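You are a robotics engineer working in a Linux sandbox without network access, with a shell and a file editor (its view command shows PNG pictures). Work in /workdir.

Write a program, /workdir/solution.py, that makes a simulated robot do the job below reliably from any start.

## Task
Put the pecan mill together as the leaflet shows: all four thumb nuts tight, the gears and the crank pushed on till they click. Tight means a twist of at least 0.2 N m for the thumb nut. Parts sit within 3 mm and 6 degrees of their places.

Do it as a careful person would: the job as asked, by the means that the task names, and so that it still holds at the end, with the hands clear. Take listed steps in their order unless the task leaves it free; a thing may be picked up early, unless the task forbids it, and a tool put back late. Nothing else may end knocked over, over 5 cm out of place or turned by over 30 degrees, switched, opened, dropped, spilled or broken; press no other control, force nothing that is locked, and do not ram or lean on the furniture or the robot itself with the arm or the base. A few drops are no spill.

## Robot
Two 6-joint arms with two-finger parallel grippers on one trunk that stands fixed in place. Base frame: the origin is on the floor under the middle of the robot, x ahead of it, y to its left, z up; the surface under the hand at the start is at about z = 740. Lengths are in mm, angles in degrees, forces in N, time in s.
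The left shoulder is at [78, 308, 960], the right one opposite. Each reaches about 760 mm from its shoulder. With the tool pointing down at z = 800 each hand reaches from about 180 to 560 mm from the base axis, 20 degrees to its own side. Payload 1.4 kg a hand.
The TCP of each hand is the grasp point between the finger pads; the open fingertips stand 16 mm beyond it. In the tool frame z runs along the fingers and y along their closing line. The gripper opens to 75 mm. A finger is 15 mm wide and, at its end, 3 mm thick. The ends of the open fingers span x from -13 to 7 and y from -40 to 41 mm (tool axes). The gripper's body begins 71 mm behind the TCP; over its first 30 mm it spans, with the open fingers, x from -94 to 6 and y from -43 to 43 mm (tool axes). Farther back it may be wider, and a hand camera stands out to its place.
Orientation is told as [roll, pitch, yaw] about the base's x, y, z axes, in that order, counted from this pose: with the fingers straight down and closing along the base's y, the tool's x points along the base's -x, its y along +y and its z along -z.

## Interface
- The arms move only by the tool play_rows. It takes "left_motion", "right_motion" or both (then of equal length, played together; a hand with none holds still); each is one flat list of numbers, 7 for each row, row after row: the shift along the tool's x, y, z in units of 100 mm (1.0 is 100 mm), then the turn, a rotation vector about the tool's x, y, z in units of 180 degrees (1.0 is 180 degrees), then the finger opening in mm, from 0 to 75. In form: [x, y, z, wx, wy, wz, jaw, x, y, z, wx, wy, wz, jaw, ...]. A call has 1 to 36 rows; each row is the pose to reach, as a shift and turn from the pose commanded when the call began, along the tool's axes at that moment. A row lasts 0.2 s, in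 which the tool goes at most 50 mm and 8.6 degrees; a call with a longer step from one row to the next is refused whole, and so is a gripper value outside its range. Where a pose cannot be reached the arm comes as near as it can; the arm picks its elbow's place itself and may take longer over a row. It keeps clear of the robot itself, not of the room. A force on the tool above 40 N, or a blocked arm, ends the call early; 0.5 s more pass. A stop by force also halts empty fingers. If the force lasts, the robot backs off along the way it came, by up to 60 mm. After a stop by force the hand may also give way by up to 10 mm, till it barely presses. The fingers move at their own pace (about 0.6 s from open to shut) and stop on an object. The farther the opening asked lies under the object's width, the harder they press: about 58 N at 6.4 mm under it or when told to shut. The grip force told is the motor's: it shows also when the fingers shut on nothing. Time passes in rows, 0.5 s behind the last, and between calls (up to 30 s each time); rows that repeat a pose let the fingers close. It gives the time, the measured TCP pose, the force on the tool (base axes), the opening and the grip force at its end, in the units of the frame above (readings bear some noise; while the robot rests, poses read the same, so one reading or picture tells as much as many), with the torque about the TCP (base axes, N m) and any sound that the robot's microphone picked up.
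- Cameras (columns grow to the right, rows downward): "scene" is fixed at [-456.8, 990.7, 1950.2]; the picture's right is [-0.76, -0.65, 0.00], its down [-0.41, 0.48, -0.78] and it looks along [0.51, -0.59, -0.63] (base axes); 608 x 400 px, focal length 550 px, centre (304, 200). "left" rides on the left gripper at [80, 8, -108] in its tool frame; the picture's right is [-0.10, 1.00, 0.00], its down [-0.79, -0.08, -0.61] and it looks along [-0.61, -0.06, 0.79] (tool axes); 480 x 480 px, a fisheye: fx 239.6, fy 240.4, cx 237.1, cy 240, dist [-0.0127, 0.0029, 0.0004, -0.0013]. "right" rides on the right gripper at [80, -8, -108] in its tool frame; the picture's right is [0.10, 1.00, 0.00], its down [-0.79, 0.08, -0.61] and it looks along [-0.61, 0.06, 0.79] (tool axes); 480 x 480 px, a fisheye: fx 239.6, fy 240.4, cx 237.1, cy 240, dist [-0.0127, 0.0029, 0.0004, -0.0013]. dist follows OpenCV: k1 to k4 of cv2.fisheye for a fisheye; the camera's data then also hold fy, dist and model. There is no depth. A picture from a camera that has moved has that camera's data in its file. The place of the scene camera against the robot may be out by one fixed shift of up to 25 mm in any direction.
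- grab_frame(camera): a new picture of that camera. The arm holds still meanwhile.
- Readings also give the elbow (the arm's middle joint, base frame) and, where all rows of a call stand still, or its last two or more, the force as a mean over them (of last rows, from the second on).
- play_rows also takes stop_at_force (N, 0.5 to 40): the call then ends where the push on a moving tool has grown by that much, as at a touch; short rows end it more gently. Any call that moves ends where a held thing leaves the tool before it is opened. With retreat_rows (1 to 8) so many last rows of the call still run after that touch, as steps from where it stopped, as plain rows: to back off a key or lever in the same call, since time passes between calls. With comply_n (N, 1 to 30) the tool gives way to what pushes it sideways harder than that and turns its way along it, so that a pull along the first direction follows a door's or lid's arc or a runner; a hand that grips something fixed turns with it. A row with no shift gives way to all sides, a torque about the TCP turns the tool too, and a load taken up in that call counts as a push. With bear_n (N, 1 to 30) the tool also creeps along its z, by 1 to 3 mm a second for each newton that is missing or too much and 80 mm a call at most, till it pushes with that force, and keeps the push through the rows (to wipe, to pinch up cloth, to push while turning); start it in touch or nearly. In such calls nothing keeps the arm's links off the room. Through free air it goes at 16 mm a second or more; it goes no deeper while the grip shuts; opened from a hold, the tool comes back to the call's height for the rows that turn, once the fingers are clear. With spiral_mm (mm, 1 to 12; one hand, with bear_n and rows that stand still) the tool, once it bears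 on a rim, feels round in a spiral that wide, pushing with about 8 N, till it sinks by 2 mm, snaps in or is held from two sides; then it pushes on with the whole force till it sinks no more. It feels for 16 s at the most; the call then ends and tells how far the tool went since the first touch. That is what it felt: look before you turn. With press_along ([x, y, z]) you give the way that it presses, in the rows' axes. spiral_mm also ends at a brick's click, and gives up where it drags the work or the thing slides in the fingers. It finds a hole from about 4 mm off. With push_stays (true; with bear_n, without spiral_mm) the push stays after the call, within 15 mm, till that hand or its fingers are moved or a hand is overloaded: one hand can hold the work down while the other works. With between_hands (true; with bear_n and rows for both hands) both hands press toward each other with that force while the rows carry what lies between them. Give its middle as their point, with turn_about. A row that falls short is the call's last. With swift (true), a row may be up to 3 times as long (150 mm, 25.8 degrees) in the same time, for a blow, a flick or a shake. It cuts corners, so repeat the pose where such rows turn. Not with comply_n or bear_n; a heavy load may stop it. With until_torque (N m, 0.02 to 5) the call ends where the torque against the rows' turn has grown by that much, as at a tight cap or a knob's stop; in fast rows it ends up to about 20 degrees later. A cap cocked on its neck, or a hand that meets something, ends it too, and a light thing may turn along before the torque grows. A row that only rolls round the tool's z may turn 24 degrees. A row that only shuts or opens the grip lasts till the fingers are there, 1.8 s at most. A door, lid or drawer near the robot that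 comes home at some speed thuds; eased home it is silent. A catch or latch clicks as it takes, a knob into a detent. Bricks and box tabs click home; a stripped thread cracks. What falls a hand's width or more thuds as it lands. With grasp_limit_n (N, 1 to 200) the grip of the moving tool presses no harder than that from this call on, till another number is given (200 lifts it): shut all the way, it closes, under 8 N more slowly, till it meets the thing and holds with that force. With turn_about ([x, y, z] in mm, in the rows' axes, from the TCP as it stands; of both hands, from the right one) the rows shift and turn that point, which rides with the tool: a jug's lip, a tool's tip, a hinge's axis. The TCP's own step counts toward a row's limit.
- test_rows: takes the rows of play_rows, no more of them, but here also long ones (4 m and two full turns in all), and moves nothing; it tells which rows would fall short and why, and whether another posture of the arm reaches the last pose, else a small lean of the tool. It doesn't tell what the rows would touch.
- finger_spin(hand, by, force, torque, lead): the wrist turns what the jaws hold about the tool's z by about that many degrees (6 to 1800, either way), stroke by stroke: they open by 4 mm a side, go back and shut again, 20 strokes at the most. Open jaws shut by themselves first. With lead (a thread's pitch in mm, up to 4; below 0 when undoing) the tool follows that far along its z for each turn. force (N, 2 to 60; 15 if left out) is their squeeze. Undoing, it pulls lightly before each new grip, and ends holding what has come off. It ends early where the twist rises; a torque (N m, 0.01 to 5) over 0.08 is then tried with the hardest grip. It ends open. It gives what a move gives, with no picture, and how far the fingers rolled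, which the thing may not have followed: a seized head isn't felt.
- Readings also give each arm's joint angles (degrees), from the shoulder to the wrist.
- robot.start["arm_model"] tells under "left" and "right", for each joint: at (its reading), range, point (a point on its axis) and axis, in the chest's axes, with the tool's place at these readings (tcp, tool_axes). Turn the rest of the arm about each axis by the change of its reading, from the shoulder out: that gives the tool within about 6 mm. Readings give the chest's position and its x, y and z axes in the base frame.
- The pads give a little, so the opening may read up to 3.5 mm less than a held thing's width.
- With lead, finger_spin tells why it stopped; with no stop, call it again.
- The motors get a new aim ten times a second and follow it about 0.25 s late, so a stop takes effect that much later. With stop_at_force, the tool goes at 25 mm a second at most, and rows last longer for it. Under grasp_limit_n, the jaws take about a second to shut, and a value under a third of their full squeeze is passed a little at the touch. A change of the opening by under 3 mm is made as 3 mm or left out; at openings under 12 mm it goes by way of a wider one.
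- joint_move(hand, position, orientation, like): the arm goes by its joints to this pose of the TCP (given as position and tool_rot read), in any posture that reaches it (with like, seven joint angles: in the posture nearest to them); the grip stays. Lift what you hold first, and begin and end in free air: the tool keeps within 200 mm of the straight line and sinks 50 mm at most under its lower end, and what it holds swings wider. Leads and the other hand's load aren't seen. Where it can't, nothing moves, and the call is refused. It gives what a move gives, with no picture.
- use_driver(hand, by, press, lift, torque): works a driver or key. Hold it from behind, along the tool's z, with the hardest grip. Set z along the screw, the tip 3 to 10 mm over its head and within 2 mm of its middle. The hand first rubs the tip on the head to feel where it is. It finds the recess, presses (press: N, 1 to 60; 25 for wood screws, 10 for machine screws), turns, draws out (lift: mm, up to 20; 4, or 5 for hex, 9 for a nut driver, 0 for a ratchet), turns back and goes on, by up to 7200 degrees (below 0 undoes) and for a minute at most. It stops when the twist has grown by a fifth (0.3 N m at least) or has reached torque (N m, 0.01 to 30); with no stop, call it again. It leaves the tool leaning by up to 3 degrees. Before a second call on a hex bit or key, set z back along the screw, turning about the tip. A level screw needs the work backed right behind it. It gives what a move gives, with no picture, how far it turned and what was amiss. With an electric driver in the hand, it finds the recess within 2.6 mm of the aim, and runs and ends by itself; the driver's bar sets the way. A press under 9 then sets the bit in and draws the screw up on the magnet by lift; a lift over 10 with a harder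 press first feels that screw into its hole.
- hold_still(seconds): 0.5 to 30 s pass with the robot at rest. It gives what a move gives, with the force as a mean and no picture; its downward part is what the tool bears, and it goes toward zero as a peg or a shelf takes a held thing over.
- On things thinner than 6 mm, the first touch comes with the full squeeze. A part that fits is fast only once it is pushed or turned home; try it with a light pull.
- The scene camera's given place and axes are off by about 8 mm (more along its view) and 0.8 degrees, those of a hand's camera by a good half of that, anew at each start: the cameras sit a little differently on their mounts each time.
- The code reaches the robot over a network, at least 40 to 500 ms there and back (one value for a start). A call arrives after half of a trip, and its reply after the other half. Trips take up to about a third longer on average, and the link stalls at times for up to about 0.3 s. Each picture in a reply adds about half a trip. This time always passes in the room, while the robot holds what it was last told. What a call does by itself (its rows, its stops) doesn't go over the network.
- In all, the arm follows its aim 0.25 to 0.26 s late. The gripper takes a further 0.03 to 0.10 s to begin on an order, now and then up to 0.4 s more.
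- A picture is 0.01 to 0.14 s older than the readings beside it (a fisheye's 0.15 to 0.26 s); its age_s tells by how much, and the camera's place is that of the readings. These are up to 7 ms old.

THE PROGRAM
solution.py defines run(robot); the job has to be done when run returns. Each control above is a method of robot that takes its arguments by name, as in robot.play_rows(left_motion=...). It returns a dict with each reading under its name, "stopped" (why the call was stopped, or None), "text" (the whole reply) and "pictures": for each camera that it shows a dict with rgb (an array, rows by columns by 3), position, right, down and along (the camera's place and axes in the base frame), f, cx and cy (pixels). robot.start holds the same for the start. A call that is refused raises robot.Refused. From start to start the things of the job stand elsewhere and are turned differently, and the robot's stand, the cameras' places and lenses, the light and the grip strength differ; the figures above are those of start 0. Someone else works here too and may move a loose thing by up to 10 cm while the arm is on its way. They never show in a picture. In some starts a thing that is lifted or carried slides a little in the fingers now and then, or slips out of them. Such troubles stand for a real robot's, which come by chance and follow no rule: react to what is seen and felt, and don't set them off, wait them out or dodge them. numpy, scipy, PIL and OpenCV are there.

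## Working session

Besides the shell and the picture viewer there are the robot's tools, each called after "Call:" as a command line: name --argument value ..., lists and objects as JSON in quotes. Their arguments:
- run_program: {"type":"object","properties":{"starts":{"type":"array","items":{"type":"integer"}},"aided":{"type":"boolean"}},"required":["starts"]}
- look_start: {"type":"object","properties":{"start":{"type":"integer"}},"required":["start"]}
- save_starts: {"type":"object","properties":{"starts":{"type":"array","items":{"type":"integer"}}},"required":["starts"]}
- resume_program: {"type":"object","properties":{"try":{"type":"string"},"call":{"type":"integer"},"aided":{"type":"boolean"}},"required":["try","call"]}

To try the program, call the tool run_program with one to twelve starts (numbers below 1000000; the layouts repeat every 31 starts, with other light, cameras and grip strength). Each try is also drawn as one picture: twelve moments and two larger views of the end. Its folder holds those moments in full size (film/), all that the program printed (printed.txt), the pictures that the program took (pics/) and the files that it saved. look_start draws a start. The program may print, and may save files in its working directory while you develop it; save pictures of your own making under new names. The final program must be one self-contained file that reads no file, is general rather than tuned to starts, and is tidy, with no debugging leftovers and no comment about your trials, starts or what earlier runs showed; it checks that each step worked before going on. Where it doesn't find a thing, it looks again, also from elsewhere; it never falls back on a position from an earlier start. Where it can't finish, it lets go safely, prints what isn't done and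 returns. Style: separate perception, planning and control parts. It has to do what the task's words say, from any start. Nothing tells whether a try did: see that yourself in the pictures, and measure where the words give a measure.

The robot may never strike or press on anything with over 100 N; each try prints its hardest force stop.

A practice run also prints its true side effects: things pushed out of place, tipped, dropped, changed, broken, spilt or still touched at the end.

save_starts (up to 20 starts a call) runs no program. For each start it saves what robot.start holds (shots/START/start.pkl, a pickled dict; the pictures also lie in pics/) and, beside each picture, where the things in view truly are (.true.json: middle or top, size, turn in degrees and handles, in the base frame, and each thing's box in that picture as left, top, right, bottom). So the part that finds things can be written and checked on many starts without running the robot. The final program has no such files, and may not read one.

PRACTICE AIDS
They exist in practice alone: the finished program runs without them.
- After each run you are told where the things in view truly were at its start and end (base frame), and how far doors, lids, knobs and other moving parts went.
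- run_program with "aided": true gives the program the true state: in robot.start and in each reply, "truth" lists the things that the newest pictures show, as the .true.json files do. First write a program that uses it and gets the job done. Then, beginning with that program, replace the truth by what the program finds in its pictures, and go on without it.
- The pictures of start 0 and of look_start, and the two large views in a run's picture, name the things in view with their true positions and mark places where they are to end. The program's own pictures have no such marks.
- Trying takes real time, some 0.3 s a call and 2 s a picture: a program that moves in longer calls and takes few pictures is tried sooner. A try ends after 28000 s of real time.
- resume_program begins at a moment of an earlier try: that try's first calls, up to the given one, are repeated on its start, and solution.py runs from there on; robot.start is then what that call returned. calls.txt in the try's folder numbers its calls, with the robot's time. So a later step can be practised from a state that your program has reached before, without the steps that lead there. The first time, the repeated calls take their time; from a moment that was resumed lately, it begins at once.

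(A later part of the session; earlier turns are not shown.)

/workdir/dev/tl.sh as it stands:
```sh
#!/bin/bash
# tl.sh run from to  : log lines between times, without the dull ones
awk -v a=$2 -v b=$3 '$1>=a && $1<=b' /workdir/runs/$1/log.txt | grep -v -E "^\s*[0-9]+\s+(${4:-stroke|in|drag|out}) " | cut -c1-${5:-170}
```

View /workdir/v/a.jpg

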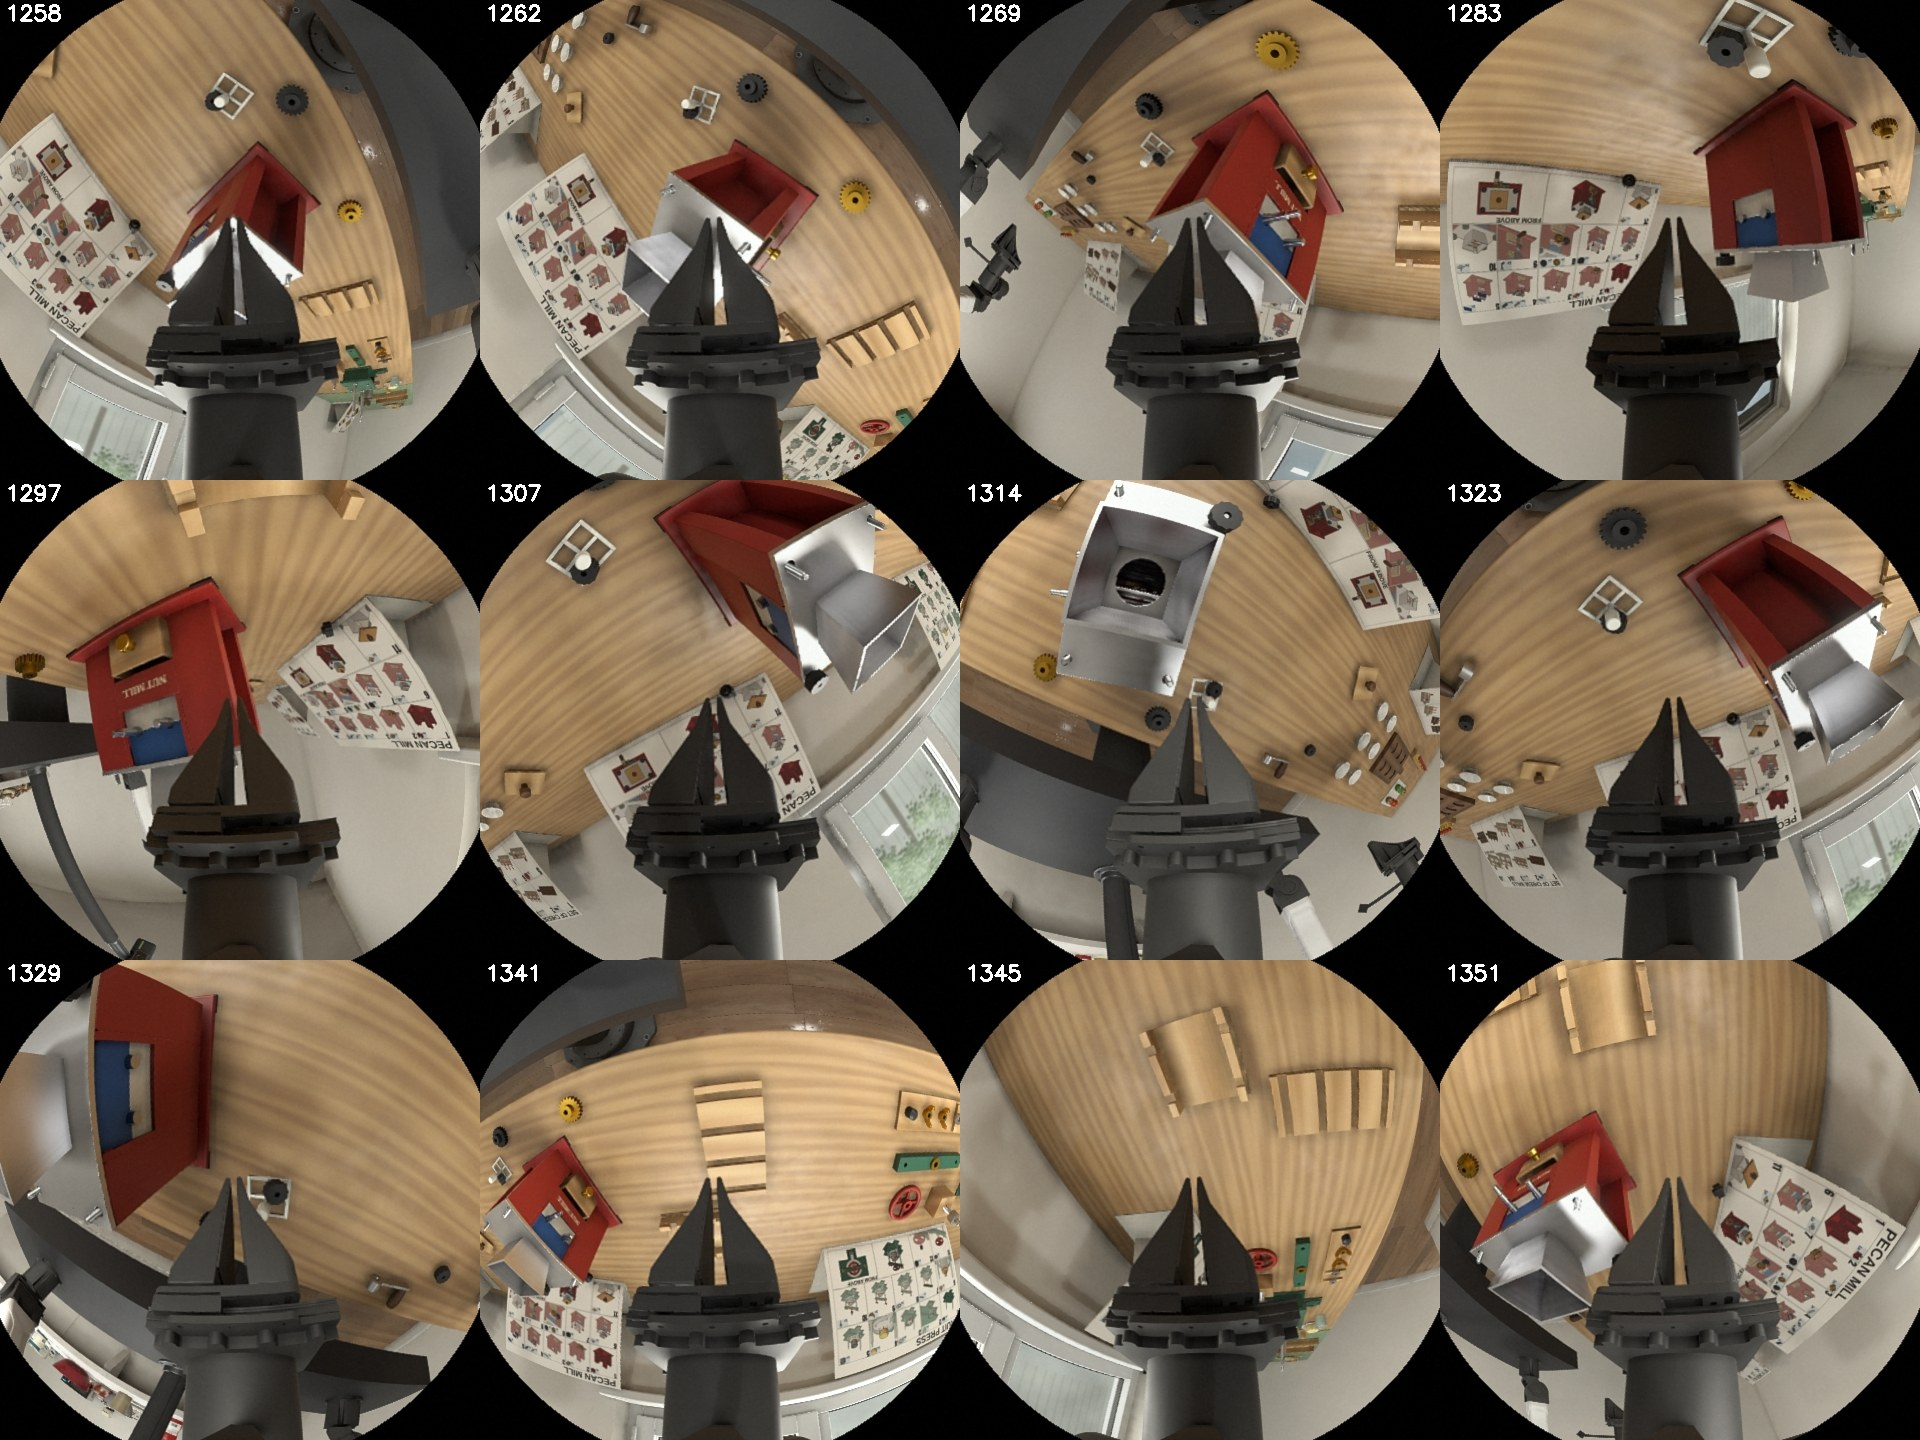

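```bash
cd /workdir && dev/tl.sh 045_start175 170 700 "xxxx|  drag|anchor" 220 | cut -c1-250 | head -90
```

```text
  201   see white bearing 1.44 [-2.8 -3.9 1.1 -0.1 0.4 -0.2]
  203   see white bearing 1.44 [-0.1 -1.2 -0.1 -0.1 0.6 -0.2]
  209   shut [0.6 -0.4 0.5 0.1 0.0 -0.1] w 9.4
  212   held 0.8  [0.8 0.3 0.2 -0.1 -0.6 0.9] w 9.4
  212 lay white bearing [436.0 216.0 740.0]
  212   route lacks 18 4 True
  223   held 0.75  [-1.2 -0.2 1.2 -1.0 -3.2 0.0] w 9.4
  228   down [-0.5 -0.8 0.6 0.2 0.3 -0.2]
  234 drag 1 6 8 8 to [420.0 25.0] -135
  241   mill left 0.71 [-0.9 -0.6 0.1 -0.0 0.3 -0.2]
  285   mill left 0.71 [-4.0 4.8 0.1 0.2 -0.2 1.3]
  285 shove [424.0 21.0] -136 2 []
  285 STEP 2 putting the catch box in calls 110 cpu 38
  285 take catch box [280.0 192.0 740.0] 1 cost 1.1 jaw 17.2 z [-0.1 0.2 -1.0]
  292   see catch box 1.17 [0.2 -3.3 -0.3 0.4 0.0 0.0]
  295   see catch box 1.06 [0.6 -0.7 0.2 -0.1 0.8 -0.1]
  298   shut [0.7 -1.6 0.6 0.1 0.1 0.2] w 3.2
  300   held 0.77  [1.4 0.7 -0.6 0.4 0.4 0.0] w 3.2
  300 lay catch box [568.0 396.0 740.0]
  312   held 0.68  [0.3 0.9 0.3 0.3 1.6 0.7] w 3.2
  316   down [1.2 -1.0 0.6 -0.4 -0.1 -0.0]
  323 take catch box [568.0 396.0 740.0] 1 cost 3.1 jaw 17.2 z [0.2 0.1 -1.0]
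  327   see catch box 1.21 [3.5 -0.1 -0.3 0.6 -0.1 -1.6]
  329   see catch box 1.27 [0.2 -1.6 -0.9 0.4 -0.2 -0.0]
  333   shut [-0.0 0.1 -1.7 0.0 0.0 0.0] w 3.2
  335   held 0.74  [0.4 -0.8 -0.1 -0.0 0.2 0.3] w 3.2
  335 insert catch box left z [0.1 0.1 -1.0]
  348   STOP left at [28.4 7.1 124.5 32.9 115.5 89.9] rows [21.1 4.5 115.7 43.9 98.3 75.5] [33.5 17.9 128.6 36.4 97.0 79.2] [stops so far: 1 stopped in row 12 (left hand): the arm was blocked; the commanded pose is now t
  352 TROUBLE the left arm stopped: stopped in row 12 (left hand): the arm was blocked; the commanded pose is now the measured one @put_in>insert>go>travel>follow>play
  352 insert catch box left z [0.1 0.1 -1.0]
  355   STOP left at [28.3 7.2 124.6 32.2 115.5 89.5] rows [20.1 6.3 116.6 41.8 96.3 77.6] [33.5 17.9 128.6 36.4 97.9 79.2] [stops so far: 2 stopped in row 9 (left hand): the arm was blocked; the commanded pose is now th
  358 TROUBLE the left arm stopped: stopped in row 9 (left hand): the arm was blocked; the commanded pose is now the measured one @put_in>insert>go>travel>follow>play
  358 insert catch box left z [0.1 0.1 -1.0]
  361   STOP left at [28.7 8.1 125.3 32.2 116.5 90.6] rows [20.1 6.3 116.6 41.8 96.3 77.6] [33.5 17.9 128.6 36.4 97.9 79.2] [stops so far: 3 stopped in row 9 (left hand): the arm was blocked; the commanded pose is now th
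  365 TROUBLE the left arm stopped: stopped in row 9 (left hand): the arm was blocked; the commanded pose is now the measured one @put_in>insert>go>travel>follow>play
  365 put back catch box
  434   inspect 5 [[[570.0 397.3 740.0] [0.0 -0.0 10.0] 1.32] [[568.7 398.5 783.9] [0.0 0.0 -10.0] 1.38]] [[[550.0 391.0 762.0] -160.0 0]]
  434 search 0 3 [[catch box [570.0 397.0 740.0] 1.32]] doubtful []
  434 take catch box [569.0 399.0 784.0] 1 cost 6.0 jaw 30 z [0.0 0.0 -1.0]
  442   see catch box 1.34 [1.5 -2.4 0.1 0.3 0.1 0.3]
  444   see catch box 1.31 [-0.8 0.1 0.1 0.8 0.3 0.1]
  448   shut [-0.1 -0.4 -1.5 0.3 -0.1 0.1] w 16.0
  450   held 0.71  [-3.4 1.2 0.4 1.3 3.3 -0.8] w 16.0
  450 hand over catch box to grip 3.2
  458   held 0.72  [-1.5 0.4 -2.9 0.9 0.9 0.3] w 16.0
  466   see catch box 1.1 [-0.0 -0.6 0.1 0.2 1.3 1.4]
  468   see catch box 1.13 [1.8 -1.8 -0.9 -0.9 -1.2 -1.2]
  480   shut [1.5 1.8 -0.2 0.0 -0.3 0.2] w 0.0
  480   missed [0.9 2.7 0.9 -0.2 -0.3 0.4]
  484 TROUBLE the fingers have missed the catch box @put_in>fetch>regrasp>hand_over>seize
  486 hand over catch box to grip 3.2
  490   held 0.44 SLID [1.4 0.9 -2.8 -4.0 -25.8 0.5] w 16.0
  490 TROUBLE the catch box has slid in the fingers @put_in>fetch>regrasp>hand_over
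  492 hand over catch box to grip 3.2
  496   held 0.68  [-0.9 -0.7 0.7 -1.7 -0.1 0.6] w 16.0
  500   see catch box 1.28 [-1.2 -0.6 0.4 0.1 1.2 -0.9]
  502   see catch box 1.25 [2.5 -3.4 -2.0 0.9 0.7 -0.2]
  513   missed [6.8 0.9 -3.9 0.3 1.4 0.6]
  517 TROUBLE the fingers have missed the catch box @put_in>fetch>regrasp>hand_over>seize
  519 put back catch box
  587   inspect 5 [[[576.1 385.2 784.0] [0.0 0.0 -10.0] 1.35] [[579.4 400.4 784.0] [-0.0 0.0 -10.0] 1.43]] [[[558.0 391.0 762.0] -165.0 0]]
  587 search 0 3 [[catch box [576.0 385.0 784.0] 1.35]] doubtful []
  587 take catch box [579.0 400.0 784.0] 1 cost 6.9 jaw 37.2 z [0.2 0.1 -1.0]
  592   see catch box 1.14 [-1.9 -1.5 0.8 -0.1 -1.0 0.4]
  595   see catch box 1.22 [-0.7 3.7 -0.3 0.1 0.8 0.3]
  598   shut [-0.9 2.2 0.1 -0.6 -0.0 -0.1] w 16.4
  601   held 0.44 SLID [-1.1 2.2 -4.1 4.2 5.9 3.8] w 16.4
  601 hand over catch box to grip 3.2
  608   held 0.6  [1.5 -1.1 2.2 5.0 -0.3 0.2] w 16.4
  614   see catch box 0.55 [-1.5 1.9 -4.0 -1.8 -1.5 1.4]
  616   see catch box 0.4 [-4.4 -2.2 7.0 -2.8 0.4 -1.9]
  616 TROUBLE the catch box is not where it was @put_in>fetch>regrasp>hand_over>close_in
  619 hand over catch box to grip 3.2
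  628   held 0.61  [1.8 -0.5 1.6 2.9 -3.8 -1.5] w 16.4
  635   see catch box 1.19 [-1.8 -1.5 -3.5 -2.6 -4.3 2.1]
  638   see catch box 0.84 [-0.4 -3.0 -4.0 -3.8 -1.1 0.2]
  648   shut [-1.3 -0.5 -1.8 0.1 -0.4 0.7] w 0.0
  648   missed [-0.4 0.1 -0.4 0.0 -0.2 0.4]
  652 TROUBLE the fingers have missed the catch box @put_in>fetch>regrasp>hand_over>seize
  654 hand over catch box to grip 3.2
  660   held 0.54 SLID [5.2 -1.4 -1.8 0.4 -24.6 -2.8] w 16.4
  660 TROUBLE the catch box has slid in the fingers @put_in>fetch>regrasp>hand_over
  662 put back catch box
  662 TROUBLE there is no room for the catch box @recover>put_back
  664 put back catch box
  664 TROUBLE there is no room for the catch box @recover>put_back
  667 put back catch box
  667 TROUBLE there is no room for the catch box @recover>put_back
  667 FAILED putting the catch box in there is no room for the catch box
  667 STEP 3 sliding the catch box home calls 274 cpu 66
```

View /workdir/runs/045_start175/film.png

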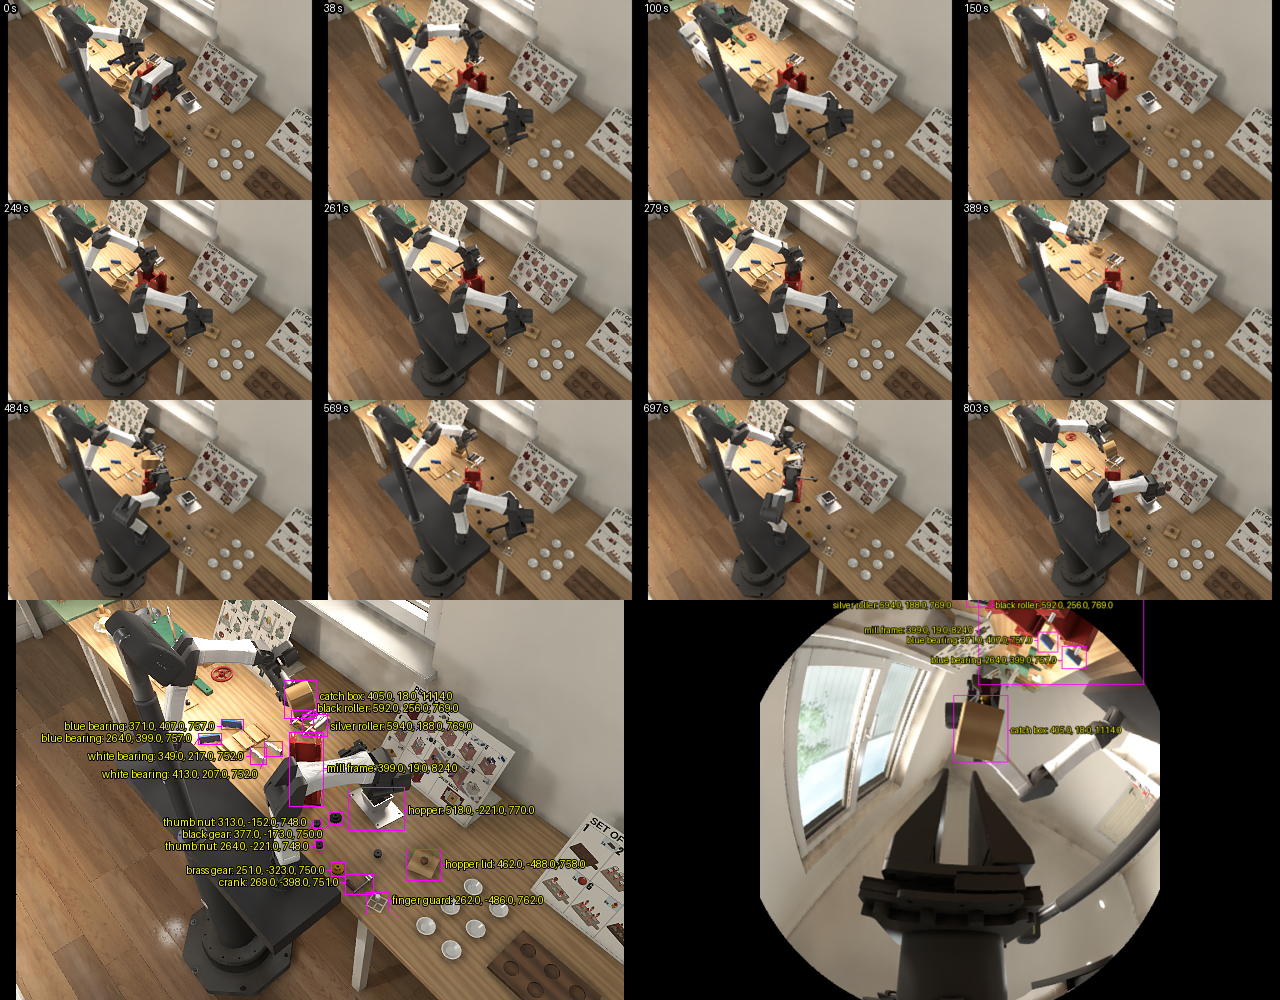

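```bash
cd /workdir && cat src/50_planning.py; sed -n 1,198p src/40_arms.py
```

```text
# ---------------------------------------------------------------- planning: clearances, grips and routes

ROBOT = Shape([Piece(p.corners) for p in [box((-90, 171), (-455, 455), (810, 910)), box((-80, 85), (-90, 90), (890, 1700))]
               + [barrel(80, (890, 1040), arm_base(side)[:2]) for side in SIGNS]])  # with the distance that it keeps from itself
BARRED = 1e4  # the cost of a step that is not clear


class Balls:
    """Balls as an obstacle."""

    def __init__(self, balls):
        self.balls = balls
        self.corners = np.vstack([balls[:, :3] - balls[:, 3:], balls[:, :3] + balls[:, 3:]])

    def depth(self, points):
        return (cdist(points, self.balls[:, :3]) - self.balls[:, 3]).min(axis=1)


def arm_balls(side, joints):
    """Balls along the forearm and the wrist, and round the wrist's motor."""
    stations, radii = (1, 1.25, 1.5, 1.75, 2, 2.5, 3.5, 4), (52, 52, 52, 52, 52, 52, 36, 37)
    centres = np.maximum(1 - abs(np.subtract.outer(stations, range(5))), 0) @ chain(side, joints)[0]
    return np.concatenate([centres, np.broadcast_to(np.c_[list(radii)], centres.shape[:-1] + (1,))], axis=-1)


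def arm_body(side, joints, tool, balls, margin=20.0):
    """An arm with its hand's balls as an obstacle to the other arm. The robot keeps a margin round the bulky parts."""
    balls = np.vstack([carried(tool, balls), arm_balls(side, joints)])
    balls[:, 3] += margin * (balls[:, 3] > 12.5)
    return Balls(balls), np.eye(4)


def clearance(balls, obstacles, enough=30.0, floor=TABLE):
    """For each set of balls its least distance from the bench top and the obstacles (shapes with their places)."""
    least = np.minimum(enough, (balls[..., 2] - balls[..., 3]).min(axis=-1) - floor)
    low, high = (balls[..., :3] - balls[..., 3:]).min(axis=1) - enough, (balls[..., :3] + balls[..., 3:]).max(axis=1) + enough
    for shape, place in obstacles:
        corners = apply(place, shape.corners)
        sets = np.flatnonzero((least > -3) & np.all((low < corners.max(0)) & (high > corners.min(0)), axis=1))
        if len(sets):
            local, radii = apply(inv(place), balls[sets, :, :3]), balls[sets, :, 3]
            room = np.maximum(shape.corners.min(0) - local, local - shape.corners.max(0)).max(axis=-1) - radii
            near = room < least[sets, None]
            room[near] = np.maximum(room[near], shape.depth(local[near]) - radii[near])
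            least[sets] = np.minimum(least[sets], room.min(axis=-1))
    return least


def strain(arm, ways, jaw, obstacles, least=1.0):
    """How awkward each way (a row of tool poses) is for an arm: infinite where it cannot be gone. The first obstacle is the robot."""
    joints = arm.joints(ways)
    room = leeway(joints).min(axis=-1) - np.where(np.ptp(joints, axis=-2).max(axis=-1) > 70, 99, 0)
    free = np.where(room > max(1.5 + least, 0.5), 30.0, -99.0)
    for k in range(ways.shape[1]):
        left = np.flatnonzero(free > least)
        for some in np.array_split(left, len(left) // 200 + 1) if len(left) else ():
            balls = np.concatenate([carried(ways[some, k], hand_balls(jaw)), arm_balls(arm.side, joints[some, k])], axis=1)
            free[some] = np.minimum(free[some], clearance(balls, obstacles))
    costs, clear = np.full(len(ways), np.inf), free > least
    if clear.any():
        spare = clearance(arm_balls(arm.side, joints[clear, 0]), obstacles[1:], floor=0)  # the links' places are known but roughly
        costs[clear] = 8 / np.maximum(room[clear], 1) + 4 / (free[clear] - least + 1.5) + (30 - spare) ** 2 / 200
    return costs


def shifted(tools, steps):
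    """Each tool pose moved by each of the steps (base axes)."""
    return np.array([shift(*step) for step in steps]) @ tools[:, None]


def backed(tools, distances):
    """Each tool pose drawn back along its fingers by each of the distances."""
    return tools[:, None] @ np.array([shift(z=-d) for d in distances])


def joint_line(a, b):
    """Joint positions, two degrees apart, from one to another."""
    return np.linspace(a, b, int(abs(np.subtract(b, a)).max() / 2) + 2)


def route(arm, start, goal, balls, obstacles, bumps, chance, laden):
    """Joint waypoints to a goal that keep a hand's balls clear, and by how much their room falls short of ample.

    Bumps are joint positions at which the arm has been stopped. A laden hand keeps low. The waypoints are None if no way is found.
    """
    def room(joints):
        free = clearance(np.concatenate([carried(arm.tool(joints), balls), arm_balls(arm.side, joints)], axis=1), obstacles)
        return np.min([free] + [2 * abs(joints - bump).max(axis=1) - 6 for bump in bumps], axis=0)

    @lru_cache(maxsize=None)
    def rate(a, b):
        steps = joint_line(a, b)
        needs = np.min([end + 1.5 * abs(steps - joints).max(axis=1) - 2 for end, joints in zip(ends, (start, goal))], axis=0)
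        free = room(steps)
        lack = np.maximum(np.minimum(needs, 25) - free, 0)
        high = np.maximum(arm.tool(steps)[:, 2, 3] - max(ceiling, TABLE + 110), 0).sum() / 25 if laden else 0
        return np.sum(lack ** 2) / 4 + high + BARRED * np.sum(free < np.minimum(needs, 4)), lack.max()

    def cost(way, limit=np.inf):
        total = np.linalg.norm(np.diff(way, axis=0), axis=1).sum() + 10 * len(way)
        for leg in sorted(zip(way, way[1:]), key=lambda leg: np.linalg.norm(np.subtract(*leg))):
            total += rate(*leg)[0] if total < limit else 0
        return total

    def exits(end):
        tool = arm.tool(end)
        steps = [70 * Z, 150 * Z, 220 * Z, -70 * tool[:3, 2], 150 * Z - 70 * unit((tool[:3, 3] - arm_base(arm.side)) * (1, 1, 0))]
        legs = [[end - lift * np.eye(6)[1]] for lift in (8, 18, 32)]
        legs += [arm.joints(shifted(tool[None], [step / 2, step])[0]) for step in steps]
        return [[end]] + [[end, *leg] for leg in legs if leeway(np.array(leg)).min() > min(2, leeway(end))]

    def detour(way):
        k = chance.integers(1, len(way))
        joints = np.add(way[k - 1], chance.random() * np.subtract(way[k], way[k - 1]))
        joints += chance.normal((0, -0.7, 0, 0, 0, 0)) * chance.choice((5, 14))
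        return [*way[:k], np.clip(joints, LIMITS[:, 0] + 3, LIMITS[:, 1] - 3), *way[k + chance.integers(1 + (k + 1 < len(way))):]]

    ends, ceiling, best = room(np.array([start, goal])), arm.tool(np.array([start, goal]))[:, 2, 3].max(), (np.inf, None)
    ways = [out + in_[::-1] for out in exits(start) for in_ in exits(goal)]
    for count in range(len(ways) + 200):
        if count >= len(ways) and best[0] < cost(best[1], 0) + (30 if count < len(ways) + 50 else BARRED):
            break
        way = [tuple(joints) for joints in (ways[count] if count < len(ways) else detour(best[1]))]
        best = min(best, (cost(way, best[0]), way), key=lambda option: option[0])
    return np.array(best[1][1:]) if best[0] < BARRED else None, max(rate(*leg)[1] for leg in zip(best[1], best[1][1:]))


SURVEY = np.array([[-28, 11, 99, 71, 90, -28], [-21, 40, 57, 71, 89, 59], [14, 38, 60, 67, 91, -76],
                   [42, 32, 68, 68, 91, -28], [26, 39, 58, 68, 89, 66], [21, 7, 103, 70, 90, 21]], float)
PARK = np.array([-45, 0, 105, 70, 90, -15], float)
OVERHEAD = 955.0


Outlook = namedtuple("Outlook", "distances pitches lowest")
GAZE = Outlook((250, 300, 360), (-50, -35, -20, -5, 10), TABLE + 120)
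CLOSE = GAZE._replace(distances=(170, 220, 280))
SIDELONG = Outlook((165, 195), (-57, -46, -35), TABLE + 55)


def lookouts(arm, target, outlook):
    """Joint positions at which a hand's camera sees a spot clear of the fingers."""
    sight = np.array([-0.31, 0, 0.95])
    tools = np.array([pose(target, turn(Z, yaw) @ turn(Y, 180 + pitch) @ turn(X, roll)) @ shift(*-far * sight - arm.mount[:3, 3])
                      for yaw in range(0, 360, 20) for pitch in outlook.pitches for roll in (-30, -15, 0, 15, 30)
                      for far in outlook.distances])
    joints = arm.joints(tools)
    balls = np.concatenate([carried(tools, hand_balls(75)), arm_balls(arm.side, joints)], axis=1)
    return joints[(leeway(joints) > 6) & ((balls[..., 2] - balls[..., 3]).min(axis=1) > outlook.lowest - 18)]


def spread_out(choices, taken, count):
    """So many of the choices, each as unlike the taken ones as can be."""
    taken = list(taken)
    for _ in range(count if len(choices) else 0):
        taken.append(choices[np.linalg.norm(choices[:, None] - np.array(taken), axis=2).min(axis=1).argmax()])
        yield taken[-1]
# ---------------------------------------------------------------- the arms: kinematics and calibration

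SIDES = {"left": 1, "right": -1}
OPEN = 75.0
LIMITS = np.array([[-148, 173], [-46, 118], [2, 175], [-88, 88], [2, 178], [-118, 118]], float)
UPPER_ARM, FOREARM, FOREARM_BEND, WRIST, MOTOR = 264.0, 252.24, np.radians(13.76), 74.0, 72.0
TOOL_OUT, TOOL_ASIDE = 166.0, 44.0
STIFFNESS = np.array([80.0, 80.0, 80.0, 10.0, 10.0, 10.0])  # N m a radian


def arm_base(side):
    return np.array([60.0, 300.0 * side, 960.0])


def chain(side, joints):
    """For joint angles: the places of shoulder, elbow, wrist bend, wrist centre and wrist motor, and the tool's pose."""
    swing_, shoulder, elbow, bend, wave, roll = np.moveaxis(np.radians(joints), -1, 0)[..., None]
    out = np.cos(swing_) * X - side * np.sin(swing_) * Y

    def lean(angle):
        return out * np.sin(angle) + Z * np.cos(angle)

    pitch = shoulder + elbow + bend
    links = np.cumsum([arm_base(side) + 20 * out, UPPER_ARM * lean(shoulder), FOREARM * lean(shoulder + elbow - FOREARM_BEND),
                       WRIST * lean(pitch), MOTOR * lean(pitch - np.pi / 2)], axis=0)
    z = lean(pitch) * np.sin(wave) - side * np.cross(Z, out) * np.cos(wave)
    x = lean(pitch + np.pi / 2)
    x = x * np.cos(roll) - side * np.cross(z, x) * np.sin(roll)
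    tool = np.zeros(x.shape[:-1] + (4, 4))
    tool[..., :3, :] = np.stack([x, np.cross(z, x), z, links[3] + TOOL_OUT * z + TOOL_ASIDE * x], axis=-1)
    tool[..., 3, 3] = 1
    return np.moveaxis(links, 0, -2), tool


def solve(side, tool):
    """Joint angles for tool poses, never with the elbow quite stretched; not a number where the arm is too short by much."""
    x, z = tool[..., :3, 0], tool[..., :3, 2]
    wrist = tool[..., :3, 3] - TOOL_OUT * z - TOOL_ASIDE * x - arm_base(side)
    out = unit(wrist * (1, 1, 0))
    pitch = np.arctan2(np.sum(z * out, -1), z[..., 2]) % (2 * np.pi)
    wave = np.arccos(np.clip(-side * np.sum(z * np.cross(Z, out), -1), -1, 1))
    u, v = np.sum(wrist * out, -1) - 20 - WRIST * np.sin(pitch), wrist[..., 2] - WRIST * np.cos(pitch)
    cosine = (u * u + v * v - UPPER_ARM ** 2 - FOREARM ** 2) / (2 * UPPER_ARM * FOREARM)
    fold = np.arccos(np.where(abs(cosine) <= 1.04, np.clip(cosine, -1, 0.988), np.nan))
    shoulder = np.arctan2(u, v) - np.arctan2(FOREARM * np.sin(fold), UPPER_ARM + FOREARM * np.cos(fold))
    elbow = fold + FOREARM_BEND
    x0 = out * np.cos(pitch)[..., None] - Z * np.sin(pitch)[..., None]
    roll = np.arctan2(np.sum(np.cross(x0, x) * z, -1), np.sum(x0 * x, -1))
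    swing_ = np.arctan2(-side * out[..., 1], out[..., 0])
    return np.degrees(np.stack([swing_, shoulder, elbow, pitch - shoulder - elbow, wave, -side * roll], axis=-1))


def leeway(joints):
    """Degrees left to the nearest joint limit; two mm of reach that the elbow has to spare count as one."""
    room = np.minimum(joints - LIMITS[:, 0], LIMITS[:, 1] - joints)
    room[..., 2] = np.minimum(room[..., 2], 63 - 65 * np.cos(np.radians(joints[..., 2]) - FOREARM_BEND))
    return np.nan_to_num(room.min(axis=-1), nan=-99.0)


def jacobian(side, joints):
    """For each joint the shift (m) and the turn (rad) of the tool, in base axes, for a radian of that joint."""
    tools = chain(side, joints[..., None, :] + np.vstack([np.zeros(6), 0.01 * np.eye(6)]))[1]
    steps = (tools[..., 1:, :3, :] - tools[..., :1, :3, :]) / np.radians(0.01)
    turns = steps[..., :3] @ tools[..., :1, :3, :3].swapaxes(-1, -2)
    return np.concatenate([steps[..., 3] / 1000, turns[..., (2, 0, 1), (1, 2, 0)]], axis=-1)


def strained(side, joints, force, torque=(0, 0, 0)):
    """The aims at which the soft joints, where they are, exert a force and a torque."""
    return joints + np.degrees(jacobian(side, joints) @ np.r_[force, torque] / STIFFNESS)


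class Arm:
    """Where a hand truly is for given readings. Its errors: joint offsets, two sags and a step of the tool."""

    EXPECTED = np.r_[0, -0.3, -1.6, 0, 0, 0, 0.25, 1.4, np.zeros(6)]
    DOUBT = np.r_[1.5, 1.5, 1.5, 2.5, 2.5, 2.5, 0.15, 0.5, 1.0, 0.7, 1.0, 0.2, 0.2, 0.3]

    def __init__(self, side, mount):
        self.side, self.errors = side, self.EXPECTED.copy()
        self.told_mount = self.mount = mount

    @staticmethod
    def _offsets(joints, errors):
        angles = np.radians(np.cumsum(joints[..., 1:4], axis=-1))
        fore = np.sin(angles[..., 1] - FOREARM_BEND) + 0.5 * np.sin(angles[..., 2]) * np.sin(np.radians(joints[..., 4]))
        offsets = np.zeros(joints.shape) + errors[:6]
        offsets[..., 1] += errors[6] * (1.5 * np.sin(angles[..., 0]) + fore)
        offsets[..., 2] += errors[7] * fore
        return offsets

    def tool(self, joints, errors=None):
        errors = self.errors if errors is None else errors
        return chain(self.side, joints + self._offsets(joints, errors))[1] @ step_pose(errors[8:])

    def joints(self, tool):
        true = solve(self.side, tool @ inv(step_pose(self.errors[8:])))
        return true - self._offsets(true - self._offsets(true, self.errors), self.errors)


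def camera_doubt(place, millimetres, degrees):
    """The doubt about a thing's place, in its own axes, that comes from a doubt about the camera's."""
    carry = adjoint(inv(place))
    return carry @ spread(*[millimetres] * 3, *[degrees] * 3) @ carry.T


def bench_doubt(place, sideways, upward, yaw, tilt=0.3):
    """The doubt, in its own axes, about the place of a thing that lies on the bench."""
    carry = adjoint(pose(rotation=place[:3, :3].T))
    return carry @ spread(sideways, sideways, upward, tilt, tilt, yaw) @ carry.T


def fit_noise(fit):
    """The doubt that a fit leaves, in the thing's axes: a thing's size tells its distance only roughly."""
    ray = inv(fit.place)[:3, 3]
    noise = inv(fit.info + 1e-4 * np.eye(6)) + camera_doubt(fit.place, 0.7, 0.2)
    noise[:3, :3] += np.outer(ray, ray) * (0.012 if fit.count > 300 else 0.04) ** 2
    return noise


def merge(place, doubt, measures):
    """The likeliest place for a guess and for measured places, each with its doubt; outliers count less."""
    steps = np.array([pose_step(inv(place) @ seen) for seen, _ in measures])
    weights, step = inv(np.array([noise for _, noise in measures])), np.zeros(6)
    for slack in (1e4, 100, 20, 10):
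        counted = weights / (1 + np.einsum("ni,nij,nj->n", steps - step, weights, steps - step) / slack)[:, None, None]
        step = np.linalg.solve(inv(doubt) + counted.sum(axis=0), np.einsum("nij,nj->i", counted, steps))
    return place @ step_pose(step)


class Landmark:
    """A thing at rest on the bench. Sightings may still shift it and turn it about the upright."""

    def __init__(self, place, height_doubt=0.3):
        self.first, self.step, self.doubt = place, np.zeros(4), np.array([40, 40, height_doubt, 15])

    def moved(self, step):
        return pose(self.first[:3, 3] + step[:3], turn(Z, step[3]) @ self.first[:3, :3])

    @property
    def place(self):
        return self.moved(self.step)


Sighting = namedtuple("Sighting", "arm joints landmark place weight")


class Calibration:
    """Fits both arms' errors and the landmarks' places to all sightings so far."""

    def __init__(self, arms):
        self.arms, self.sightings = list(arms), []
        self.doubts = {arm: spread(*Arm.DOUBT) for arm in arms}

    def add(self, view, landmark, fit):
        self.sightings.append(Sighting(view.arm, view.joints, landmark, fit.place, inv(fit_noise(fit))))

    @staticmethod
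    def _cameras(arm, joints):
        """A camera's poses for the arm's errors as they are, and with each of them a little greater."""
        trials = arm.errors + 0.01 * np.eye(len(arm.errors) + 1)[:, 1:]
        return np.array([arm.tool(joints, errors) for errors in trials]) @ arm.mount

    def solve(self, rounds=2):
        marks = list(dict.fromkeys(s.landmark for s in self.sightings))
        size = len(Arm.DOUBT)
        firm = np.concatenate([Arm.DOUBT] * 2 + [mark.doubt for mark in marks]) ** -2.0
        for _ in range(rounds):
            drift = np.concatenate([arm.errors - Arm.EXPECTED for arm in self.arms] + [mark.step for mark in marks])
            normal, pull = np.diag(firm), -firm * drift
            places = np.array([[mark.moved(mark.step + d) for d in 0.01 * np.eye(5)[:, 1:]] for mark in marks])
            for k, arm in enumerate(self.arms):
                seen = [s for s in self.sightings if s.arm is arm]
                if not seen:
                    continue
                which = np.array([marks.index(s.landmark) for s in seen])
                cameras = self._cameras(arm, np.array([s.joints for s in seen])) @ np.array([s.place for s in seen])
                there = inv(places[which]).swapaxes(0, 1)
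                misses = pose_step(np.concatenate([there[0] @ cameras, there[1:] @ cameras[0]]))
                rates = ((misses[0] - misses[1:]) / 0.01).swapaxes(0, 1)
                for s, index, miss, rate in zip(seen, which, misses[0], rates):
                    columns = np.r_[k * size:(k + 1) * size, 2 * size + 4 * index + np.arange(4)]
                    weighed = rate @ s.weight / (1 + miss @ s.weight @ miss / 10)
                    normal[np.ix_(columns, columns)] += weighed @ rate.T
                    pull[columns] += weighed @ miss
            doubt = inv(normal)
            step = doubt @ pull
            for k, arm in enumerate(self.arms):
                own = slice(k * size, (k + 1) * size)
                arm.errors, self.doubts[arm] = arm.errors + step[own], doubt[own, own]
            for mark, change in zip(marks, step[2 * size:].reshape(-1, 4)):
                mark.step = mark.step + change

    def doubt(self, view, place):
        """The doubt, in its own axes, about where a thing at a known place shows in a picture."""
        seen = inv(self._cameras(view.arm, view.joints)) @ place
        rates = pose_step(inv(seen[0]) @ seen[1:]) / 0.01
        return rates.T @ self.doubts[view.arm] @ rates + camera_doubt(seen[0], 0.8, 0.3)
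```

```bash
cd /workdir && cat src/60_control.py; grep -a "STOP\|anchor" runs/045_start175/log.txt | cut -c1-600
```

```text
# ---------------------------------------------------------------- control: one arm

FRICTION = np.array([0.22, 0.7, 0.42, 0.45, 0.45, 0.45])  # degrees by which each joint trails its aim


class Trouble(Exception):
    """A step has not worked out."""


class Stopped(Trouble):
    """The robot has ended a move early."""


class NoWay(Trouble):
    """A hand cannot get to a pose."""


class OutOfReach(Trouble):
    """The hands cannot work at a seat as the mill stands."""


class Awkward(Trouble):
    """A step has not worked out in a way that the arm's posture may have to do with."""


class MillAstray(Trouble):
    """The mill does not show where it should."""


class PartAstray(Trouble):
    def __init__(self, part):
        super().__init__(f"the {part.kind.name} is not where it was")
        self.part = part


class Link:
    """The robot, with its newest readings and the sounds that it has heard."""

    def __init__(self, robot):
        self.robot, self.reply, self.heard = robot, robot.start, ""

    def play(self, **arguments):
        """Plays rows. Gives why they have ended early, if they have."""
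        self.reply = self.robot.play_rows(**arguments)
        self.heard += "".join(line for line in self.reply["text"].splitlines() if "heard" in line)
        count_call(self.reply)  #D
        return self.reply["stopped"] or next((line for line in self.reply["text"].splitlines() if "out of reach" in line), None)

    @property
    def clicked(self):
        return "snap" in self.heard or "click" in self.heard

    def move(self, hand, tool, joints):
        """Sends a hand to a pose by its joints. False if the robot refuses."""
        angles = Rotation.from_matrix(tool[:3, :3] * (-1, 1, -1)).as_euler("xyz", degrees=True)
        try:
            self.reply = self.robot.joint_move(hand=hand, position=tool[:3, 3].tolist(), orientation=angles.tolist(),
                                               like=np.insert(joints, 2, 0).tolist())
        except self.robot.Refused:
            log("  refused", str(sys.exc_info()[1])[:150])  #D
            return False
        count_call(self.reply)  #D
        return not self.reply["stopped"]

    def picture(self, camera):
        count_call(None)  #D
        return self.robot.grab_frame(camera=camera)["pictures"][camera]


class Hand:
    """One arm and its gripper. Poses are true ones.

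    Rows count from `aim`, which is what the soft joints were last told. It is `adrift` while it is known but roughly.
    """

    def __init__(self, link, name):
        self.link, self.name, self.side, self.jaw, self.hold = link, name, SIDES[name], OPEN, None
        self.aim, self.goal, self.adrift, self.trim = self.joints, self.joints, True, np.zeros(6)
        self.bumps, self.lookouts = [], []  # joint positions at which it has been stopped, and from which it has looked round
        self.arm = Arm(self.side, inv(self.read_pose) @ camera_pose(link.reply["pictures"][name]))

    def read(self, what):
        return np.array(self.link.reply[f"{self.name}_{what}"], float)

    @property
    def read_pose(self):
        rotation = Rotation.from_euler("xyz", self.read("tool_rot"), degrees=True).as_matrix()
        return pose(self.read("position"), rotation * (-1, 1, -1))

    @property
    def joints(self):
        told = np.delete(self.read("joint angles"), 2)
        return told + np.clip(np.nan_to_num(solve(self.side, self.read_pose) - told), -0.05, 0.05)

    @property
    def tool(self):
        return self.arm.tool(self.joints)

    @property
    def lag(self):
        return gap(self.tool, self.arm.tool(self.goal))[0]

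    @property
    def width(self):
        return float(self.read("grip_width"))

    def twist(self, axis):
        """The torque that the hand bears about the z axis of a pose."""
        lever = (self.tool - axis)[:3, 3] / 1000
        return (self.read("wrist_torque") + np.cross(lever, self.read("force"))) @ axis[:3, 2]

    def rows(self, aims, jaws):
        here = inv(chain(self.side, self.aim)[1])
        steps = pose_step(here @ chain(self.side, np.array(aims))[1])
        return np.c_[steps / (100, 100, 100, 180, 180, 180), jaws].ravel().tolist()

    def fine_steps(self, aims, last, millimetres=48.0, degrees=8.4):
        """For each aim the steps through joint space, each short enough for a row, that lead to it."""
        steps = []
        for aim in aims:
            for count in range(1, 200):
                way = last + np.linspace(0, 1, count + 1)[:, None] * (aim - last)
                tools = chain(self.side, way)[1]
                far, wide = gap(tools[:-1], tools[1:])
                if far.max() < millimetres and wide.max() < degrees:
                    break
            steps.append(way[1:])
            last = aim
        return steps

    def play(self, aims, jaw=None):
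        """Runs through joint aims, with one opening for all or for each."""
        steps = self.fine_steps(np.clip(aims, LIMITS[:, 0], LIMITS[:, 1]), self.aim)
        jaws = np.broadcast_to(np.clip(self.jaw if jaw is None else jaw, 0, OPEN), len(steps))
        aims, jaws = np.vstack(steps), np.repeat(jaws, [len(s) for s in steps])
        for k in range(0, len(aims), 36):
            rows = slice(k, k + 36)
            stop = self.link.play(**{f"{self.name}_motion": self.rows(aims[rows], jaws[rows])})
            if stop:
                log("  STOP", self.name, "at", self.joints, "rows", aims[rows][0], aims[rows][-1], [l for l in self.link.reply["text"].splitlines() if "reach" in l or "stop" in l][:2])  #D
                self.note_stop(stop, np.vstack([self.aim, aims[rows]]), jaws[rows])
                raise Stopped(f"the {self.name} arm stopped: {stop}")
            self.aim, self.jaw = aims[rows][-1], float(jaws[rows][-1])

    def note_stop(self, stop, aims, jaws):
        """Works out what the arm has last been told when rows through some aims have ended early."""
        row = min(int(re.findall(r"row (\d+)", f"{stop} row {len(jaws)}")[0]), len(jaws))
        self.aim, self.goal, self.jaw, self.adrift = self.joints, self.joints, float(jaws[row - 1]), True
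        if not self.link.reply["stopped"]:  # the row has fallen short
            way = np.linspace(aims[row - 1], aims[row], 11)
            self.aim = way[np.linalg.norm(way - self.joints, axis=1).argmin()]
        self.anchor(self.straining(self.joints, np.zeros(3)))

    def anchor(self, aim):
        """Sets an aim near by outright, if the robot allows it."""
        if self.link.move(self.name, chain(self.side, aim)[1], aim):
            log("  anchor", self.name, self.aim - aim, self.joints - aim)  #D
            self.aim, self.adrift = aim, False

    def straining(self, joints, force, torque=(0, 0, 0)):
        """The aim at which the arm bears its load at a joint position, and exerts a force and a torque."""
        if np.isnan(joints).any():
            raise Awkward(f"the {self.name} arm is too short")
        weight, centre = self.hold.load if self.hold else (0.0, np.zeros(3))
        lever = chain(self.side, joints)[1][:3, :3] @ centre / 1000
        return strained(self.side, joints, force + weight * Z, torque + np.cross(lever, weight * Z)) + self.trim

    def follow(self, way, force=(0, 0, 0), jaw=None):
        """Runs through joint positions, aiming beyond each by the joints' friction."""
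        aims, at, lead = [], self.joints, np.zeros(6)
        for joints in way:
            moving = abs(joints - at) > 0.08
            at, lead = np.where(moving, joints, at), np.where(moving, np.sign(joints - at) * FRICTION, lead)
            aims.append(self.straining(joints, force) + lead)
        self.goal = np.array(way[-1])
        self.play(aims, jaw)

    def travel(self, waypoints, jaw=None, pace=35.0):
        """Goes through joint waypoints, so many mm a row, slowing down at each. The fingers move on the later half of the way."""
        self.trim, way = np.zeros(6), [self.goal]
        if self.adrift:
            self.anchor(self.straining(self.joints, np.zeros(3)))
        for steps in self.fine_steps(waypoints, self.goal, pace, pace / 5.4):
            way += list(steps[:-1])
            way += [way[-1] + (steps[-1] - way[-1]) * share for share in (0.55, 0.8, 0.93, 1.0)]
        self.follow(way[1:], jaw=None if jaw is None else np.where(np.arange(1, len(way)) < len(way) / 2, self.jaw, jaw))
        if self.adrift or self.lag > 15:
            self.anchor(self.aim)
        if self.lag > 30:
            self.goal = self.joints
            raise Stopped(f"the {self.name} arm is held back")

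    def retrace(self, waypoints):
        """Takes note of where the arm has been stopped on a way, and goes back a little along it."""
        steps = np.vstack([joint_line(a, b) for a, b in zip(waypoints, waypoints[1:])])
        self.bumps.append(self.joints)
        self.travel([steps[max(np.linalg.norm(steps - self.joints, axis=1).argmin() - 8, 0)]], pace=14)

    def glide(self, *tools, pace=4.0, **options):
        """Moves the tool straight through poses, so many mm a row."""
        way = []
        for start, end in zip([self.arm.tool(self.goal), *tools], tools):
            far, wide = gap(start, end)
            way += [blend(start, end, s) for s in np.linspace(0, 1, int(max(far, 2 * wide) / pace) + 2)[1:]]
        self.follow(self.arm.joints(np.array(way + way[-1:])), **options)

    def arrive(self, tool, way_in, within=0.8):
        """Comes to a pose along a short way, again and again, trimming the aim by what it misses."""
        across = np.eye(3) - 0.75 * np.outer(unit(way_in), unit(way_in))
        for _ in range(4):
            self.glide(shift(*-way_in) @ tool, tool, pace=3)
            if np.linalg.norm(across @ (self.tool - tool)[:3, 3]) < within:
                break
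            self.trim = np.clip(self.trim + 0.8 * (self.goal - self.joints), -1, 1)

    def lean(self, tool, force, torque=(0, 0, 0)):
        """Builds up a push at a pose."""
        goal = self.arm.joints(tool)
        last, aim, self.goal = self.aim, self.straining(goal, force, torque), goal
        self.play([last + (aim - last) * min(1, k / 4) for k in range(1, 7)])

    def relax(self):
        """Stops pushing, where the hand is."""
        self.trim = np.zeros(6)
        with suppress(Stopped):
            self.lean(self.tool, np.zeros(3))

    def grip(self, jaw):
        self.play([self.aim] * 2, jaw)

    def withdraw(self, distance=50.0):
        """Draws back along the fingers, as far as the arm allows."""
        tools = backed(self.arm.tool(self.goal)[None], np.linspace(0, distance, 11))[0]
        free = (leeway(self.arm.joints(tools)) > 0) & (clearance(carried(tools, hand_balls(OPEN)), [(ROBOT, np.eye(4))], floor=0) > -3)
        with suppress(Stopped):
            self.glide(tools[max(np.cumprod(free).sum() - 1, 0)], pace=6)

    def release(self, jaw):
        """Lets go of something that stands firm, and draws back."""
        self.relax()
        with suppress(Stopped):
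            self.grip(jaw)
        self.withdraw()

    def look(self):
        return View(self.link.picture(self.name), self.arm, self.width)


class Hold:
    """A part in a hand: the grip as it was meant, as it was taken, and as the newest picture shows it."""

    def __init__(self, arm, part, grip, miss):
        self.arm, self.part, self.kind, self.meant = arm, part, part.kind, grip
        self.taken = grip.tool @ step_pose(miss * (1, 0, 1, 0, 1, 0))  # shutting fingers centre a part and square it
        self.grip, self.cost, self.matches, self.lost = grip._replace(tool=self.taken), 0.0, [], False
        self.doubt = 2.0 if part.kind in (WHITE, BLUE) else 1.0  # bearings show only their narrow sides

    @property
    def load(self):
        return self.kind.weight, apply(inv(self.grip.tool), self.kind.shape.centre)
    1   anchor left [0.0 0.0 0.0 0.0 0.0 0.0] [-0.0 -0.0 0.0 -0.0 -0.0 0.0]
    6   anchor right [0.0 0.0 0.0 0.0 0.0 -0.0] [-0.0 0.0 0.0 -0.0 0.0 0.0]
  348   STOP left at [28.4 7.1 124.5 32.9 115.5 89.9] rows [21.1 4.5 115.7 43.9 98.3 75.5] [33.5 17.9 128.6 36.4 97.0 79.2] [stops so far: 1 stopped in row 12 (left hand): the arm was blocked; the commanded pose is now the measured one]
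  349   anchor left [-0.0 0.2 0.2 0.5 -0.3 -0.1] [0.2 -1.0 -0.6 2.2 0.4 0.1]
  355   STOP left at [28.3 7.2 124.6 32.2 115.5 89.5] rows [20.1 6.3 116.6 41.8 96.3 77.6] [33.5 17.9 128.6 36.4 97.9 79.2] [stops so far: 2 stopped in row 9 (left hand): the arm was blocked; the commanded pose is now the measured one]
  356   anchor left [0.0 0.2 0.2 0.5 -0.2 -0.1] [0.1 -0.5 -0.1 1.6 0.1 0.1]
  361   STOP left at [28.7 8.1 125.3 32.2 116.5 90.6] rows [20.1 6.3 116.6 41.8 96.3 77.6] [33.5 17.9 128.6 36.4 97.9 79.2] [stops so far: 3 stopped in row 9 (left hand): the arm was blocked; the commanded pose is now the measured one]
  362   anchor left [-0.0 0.2 0.2 0.5 -0.3 -0.1] [-0.2 -0.5 -0.1 1.1 -0.4 -0.1]
```

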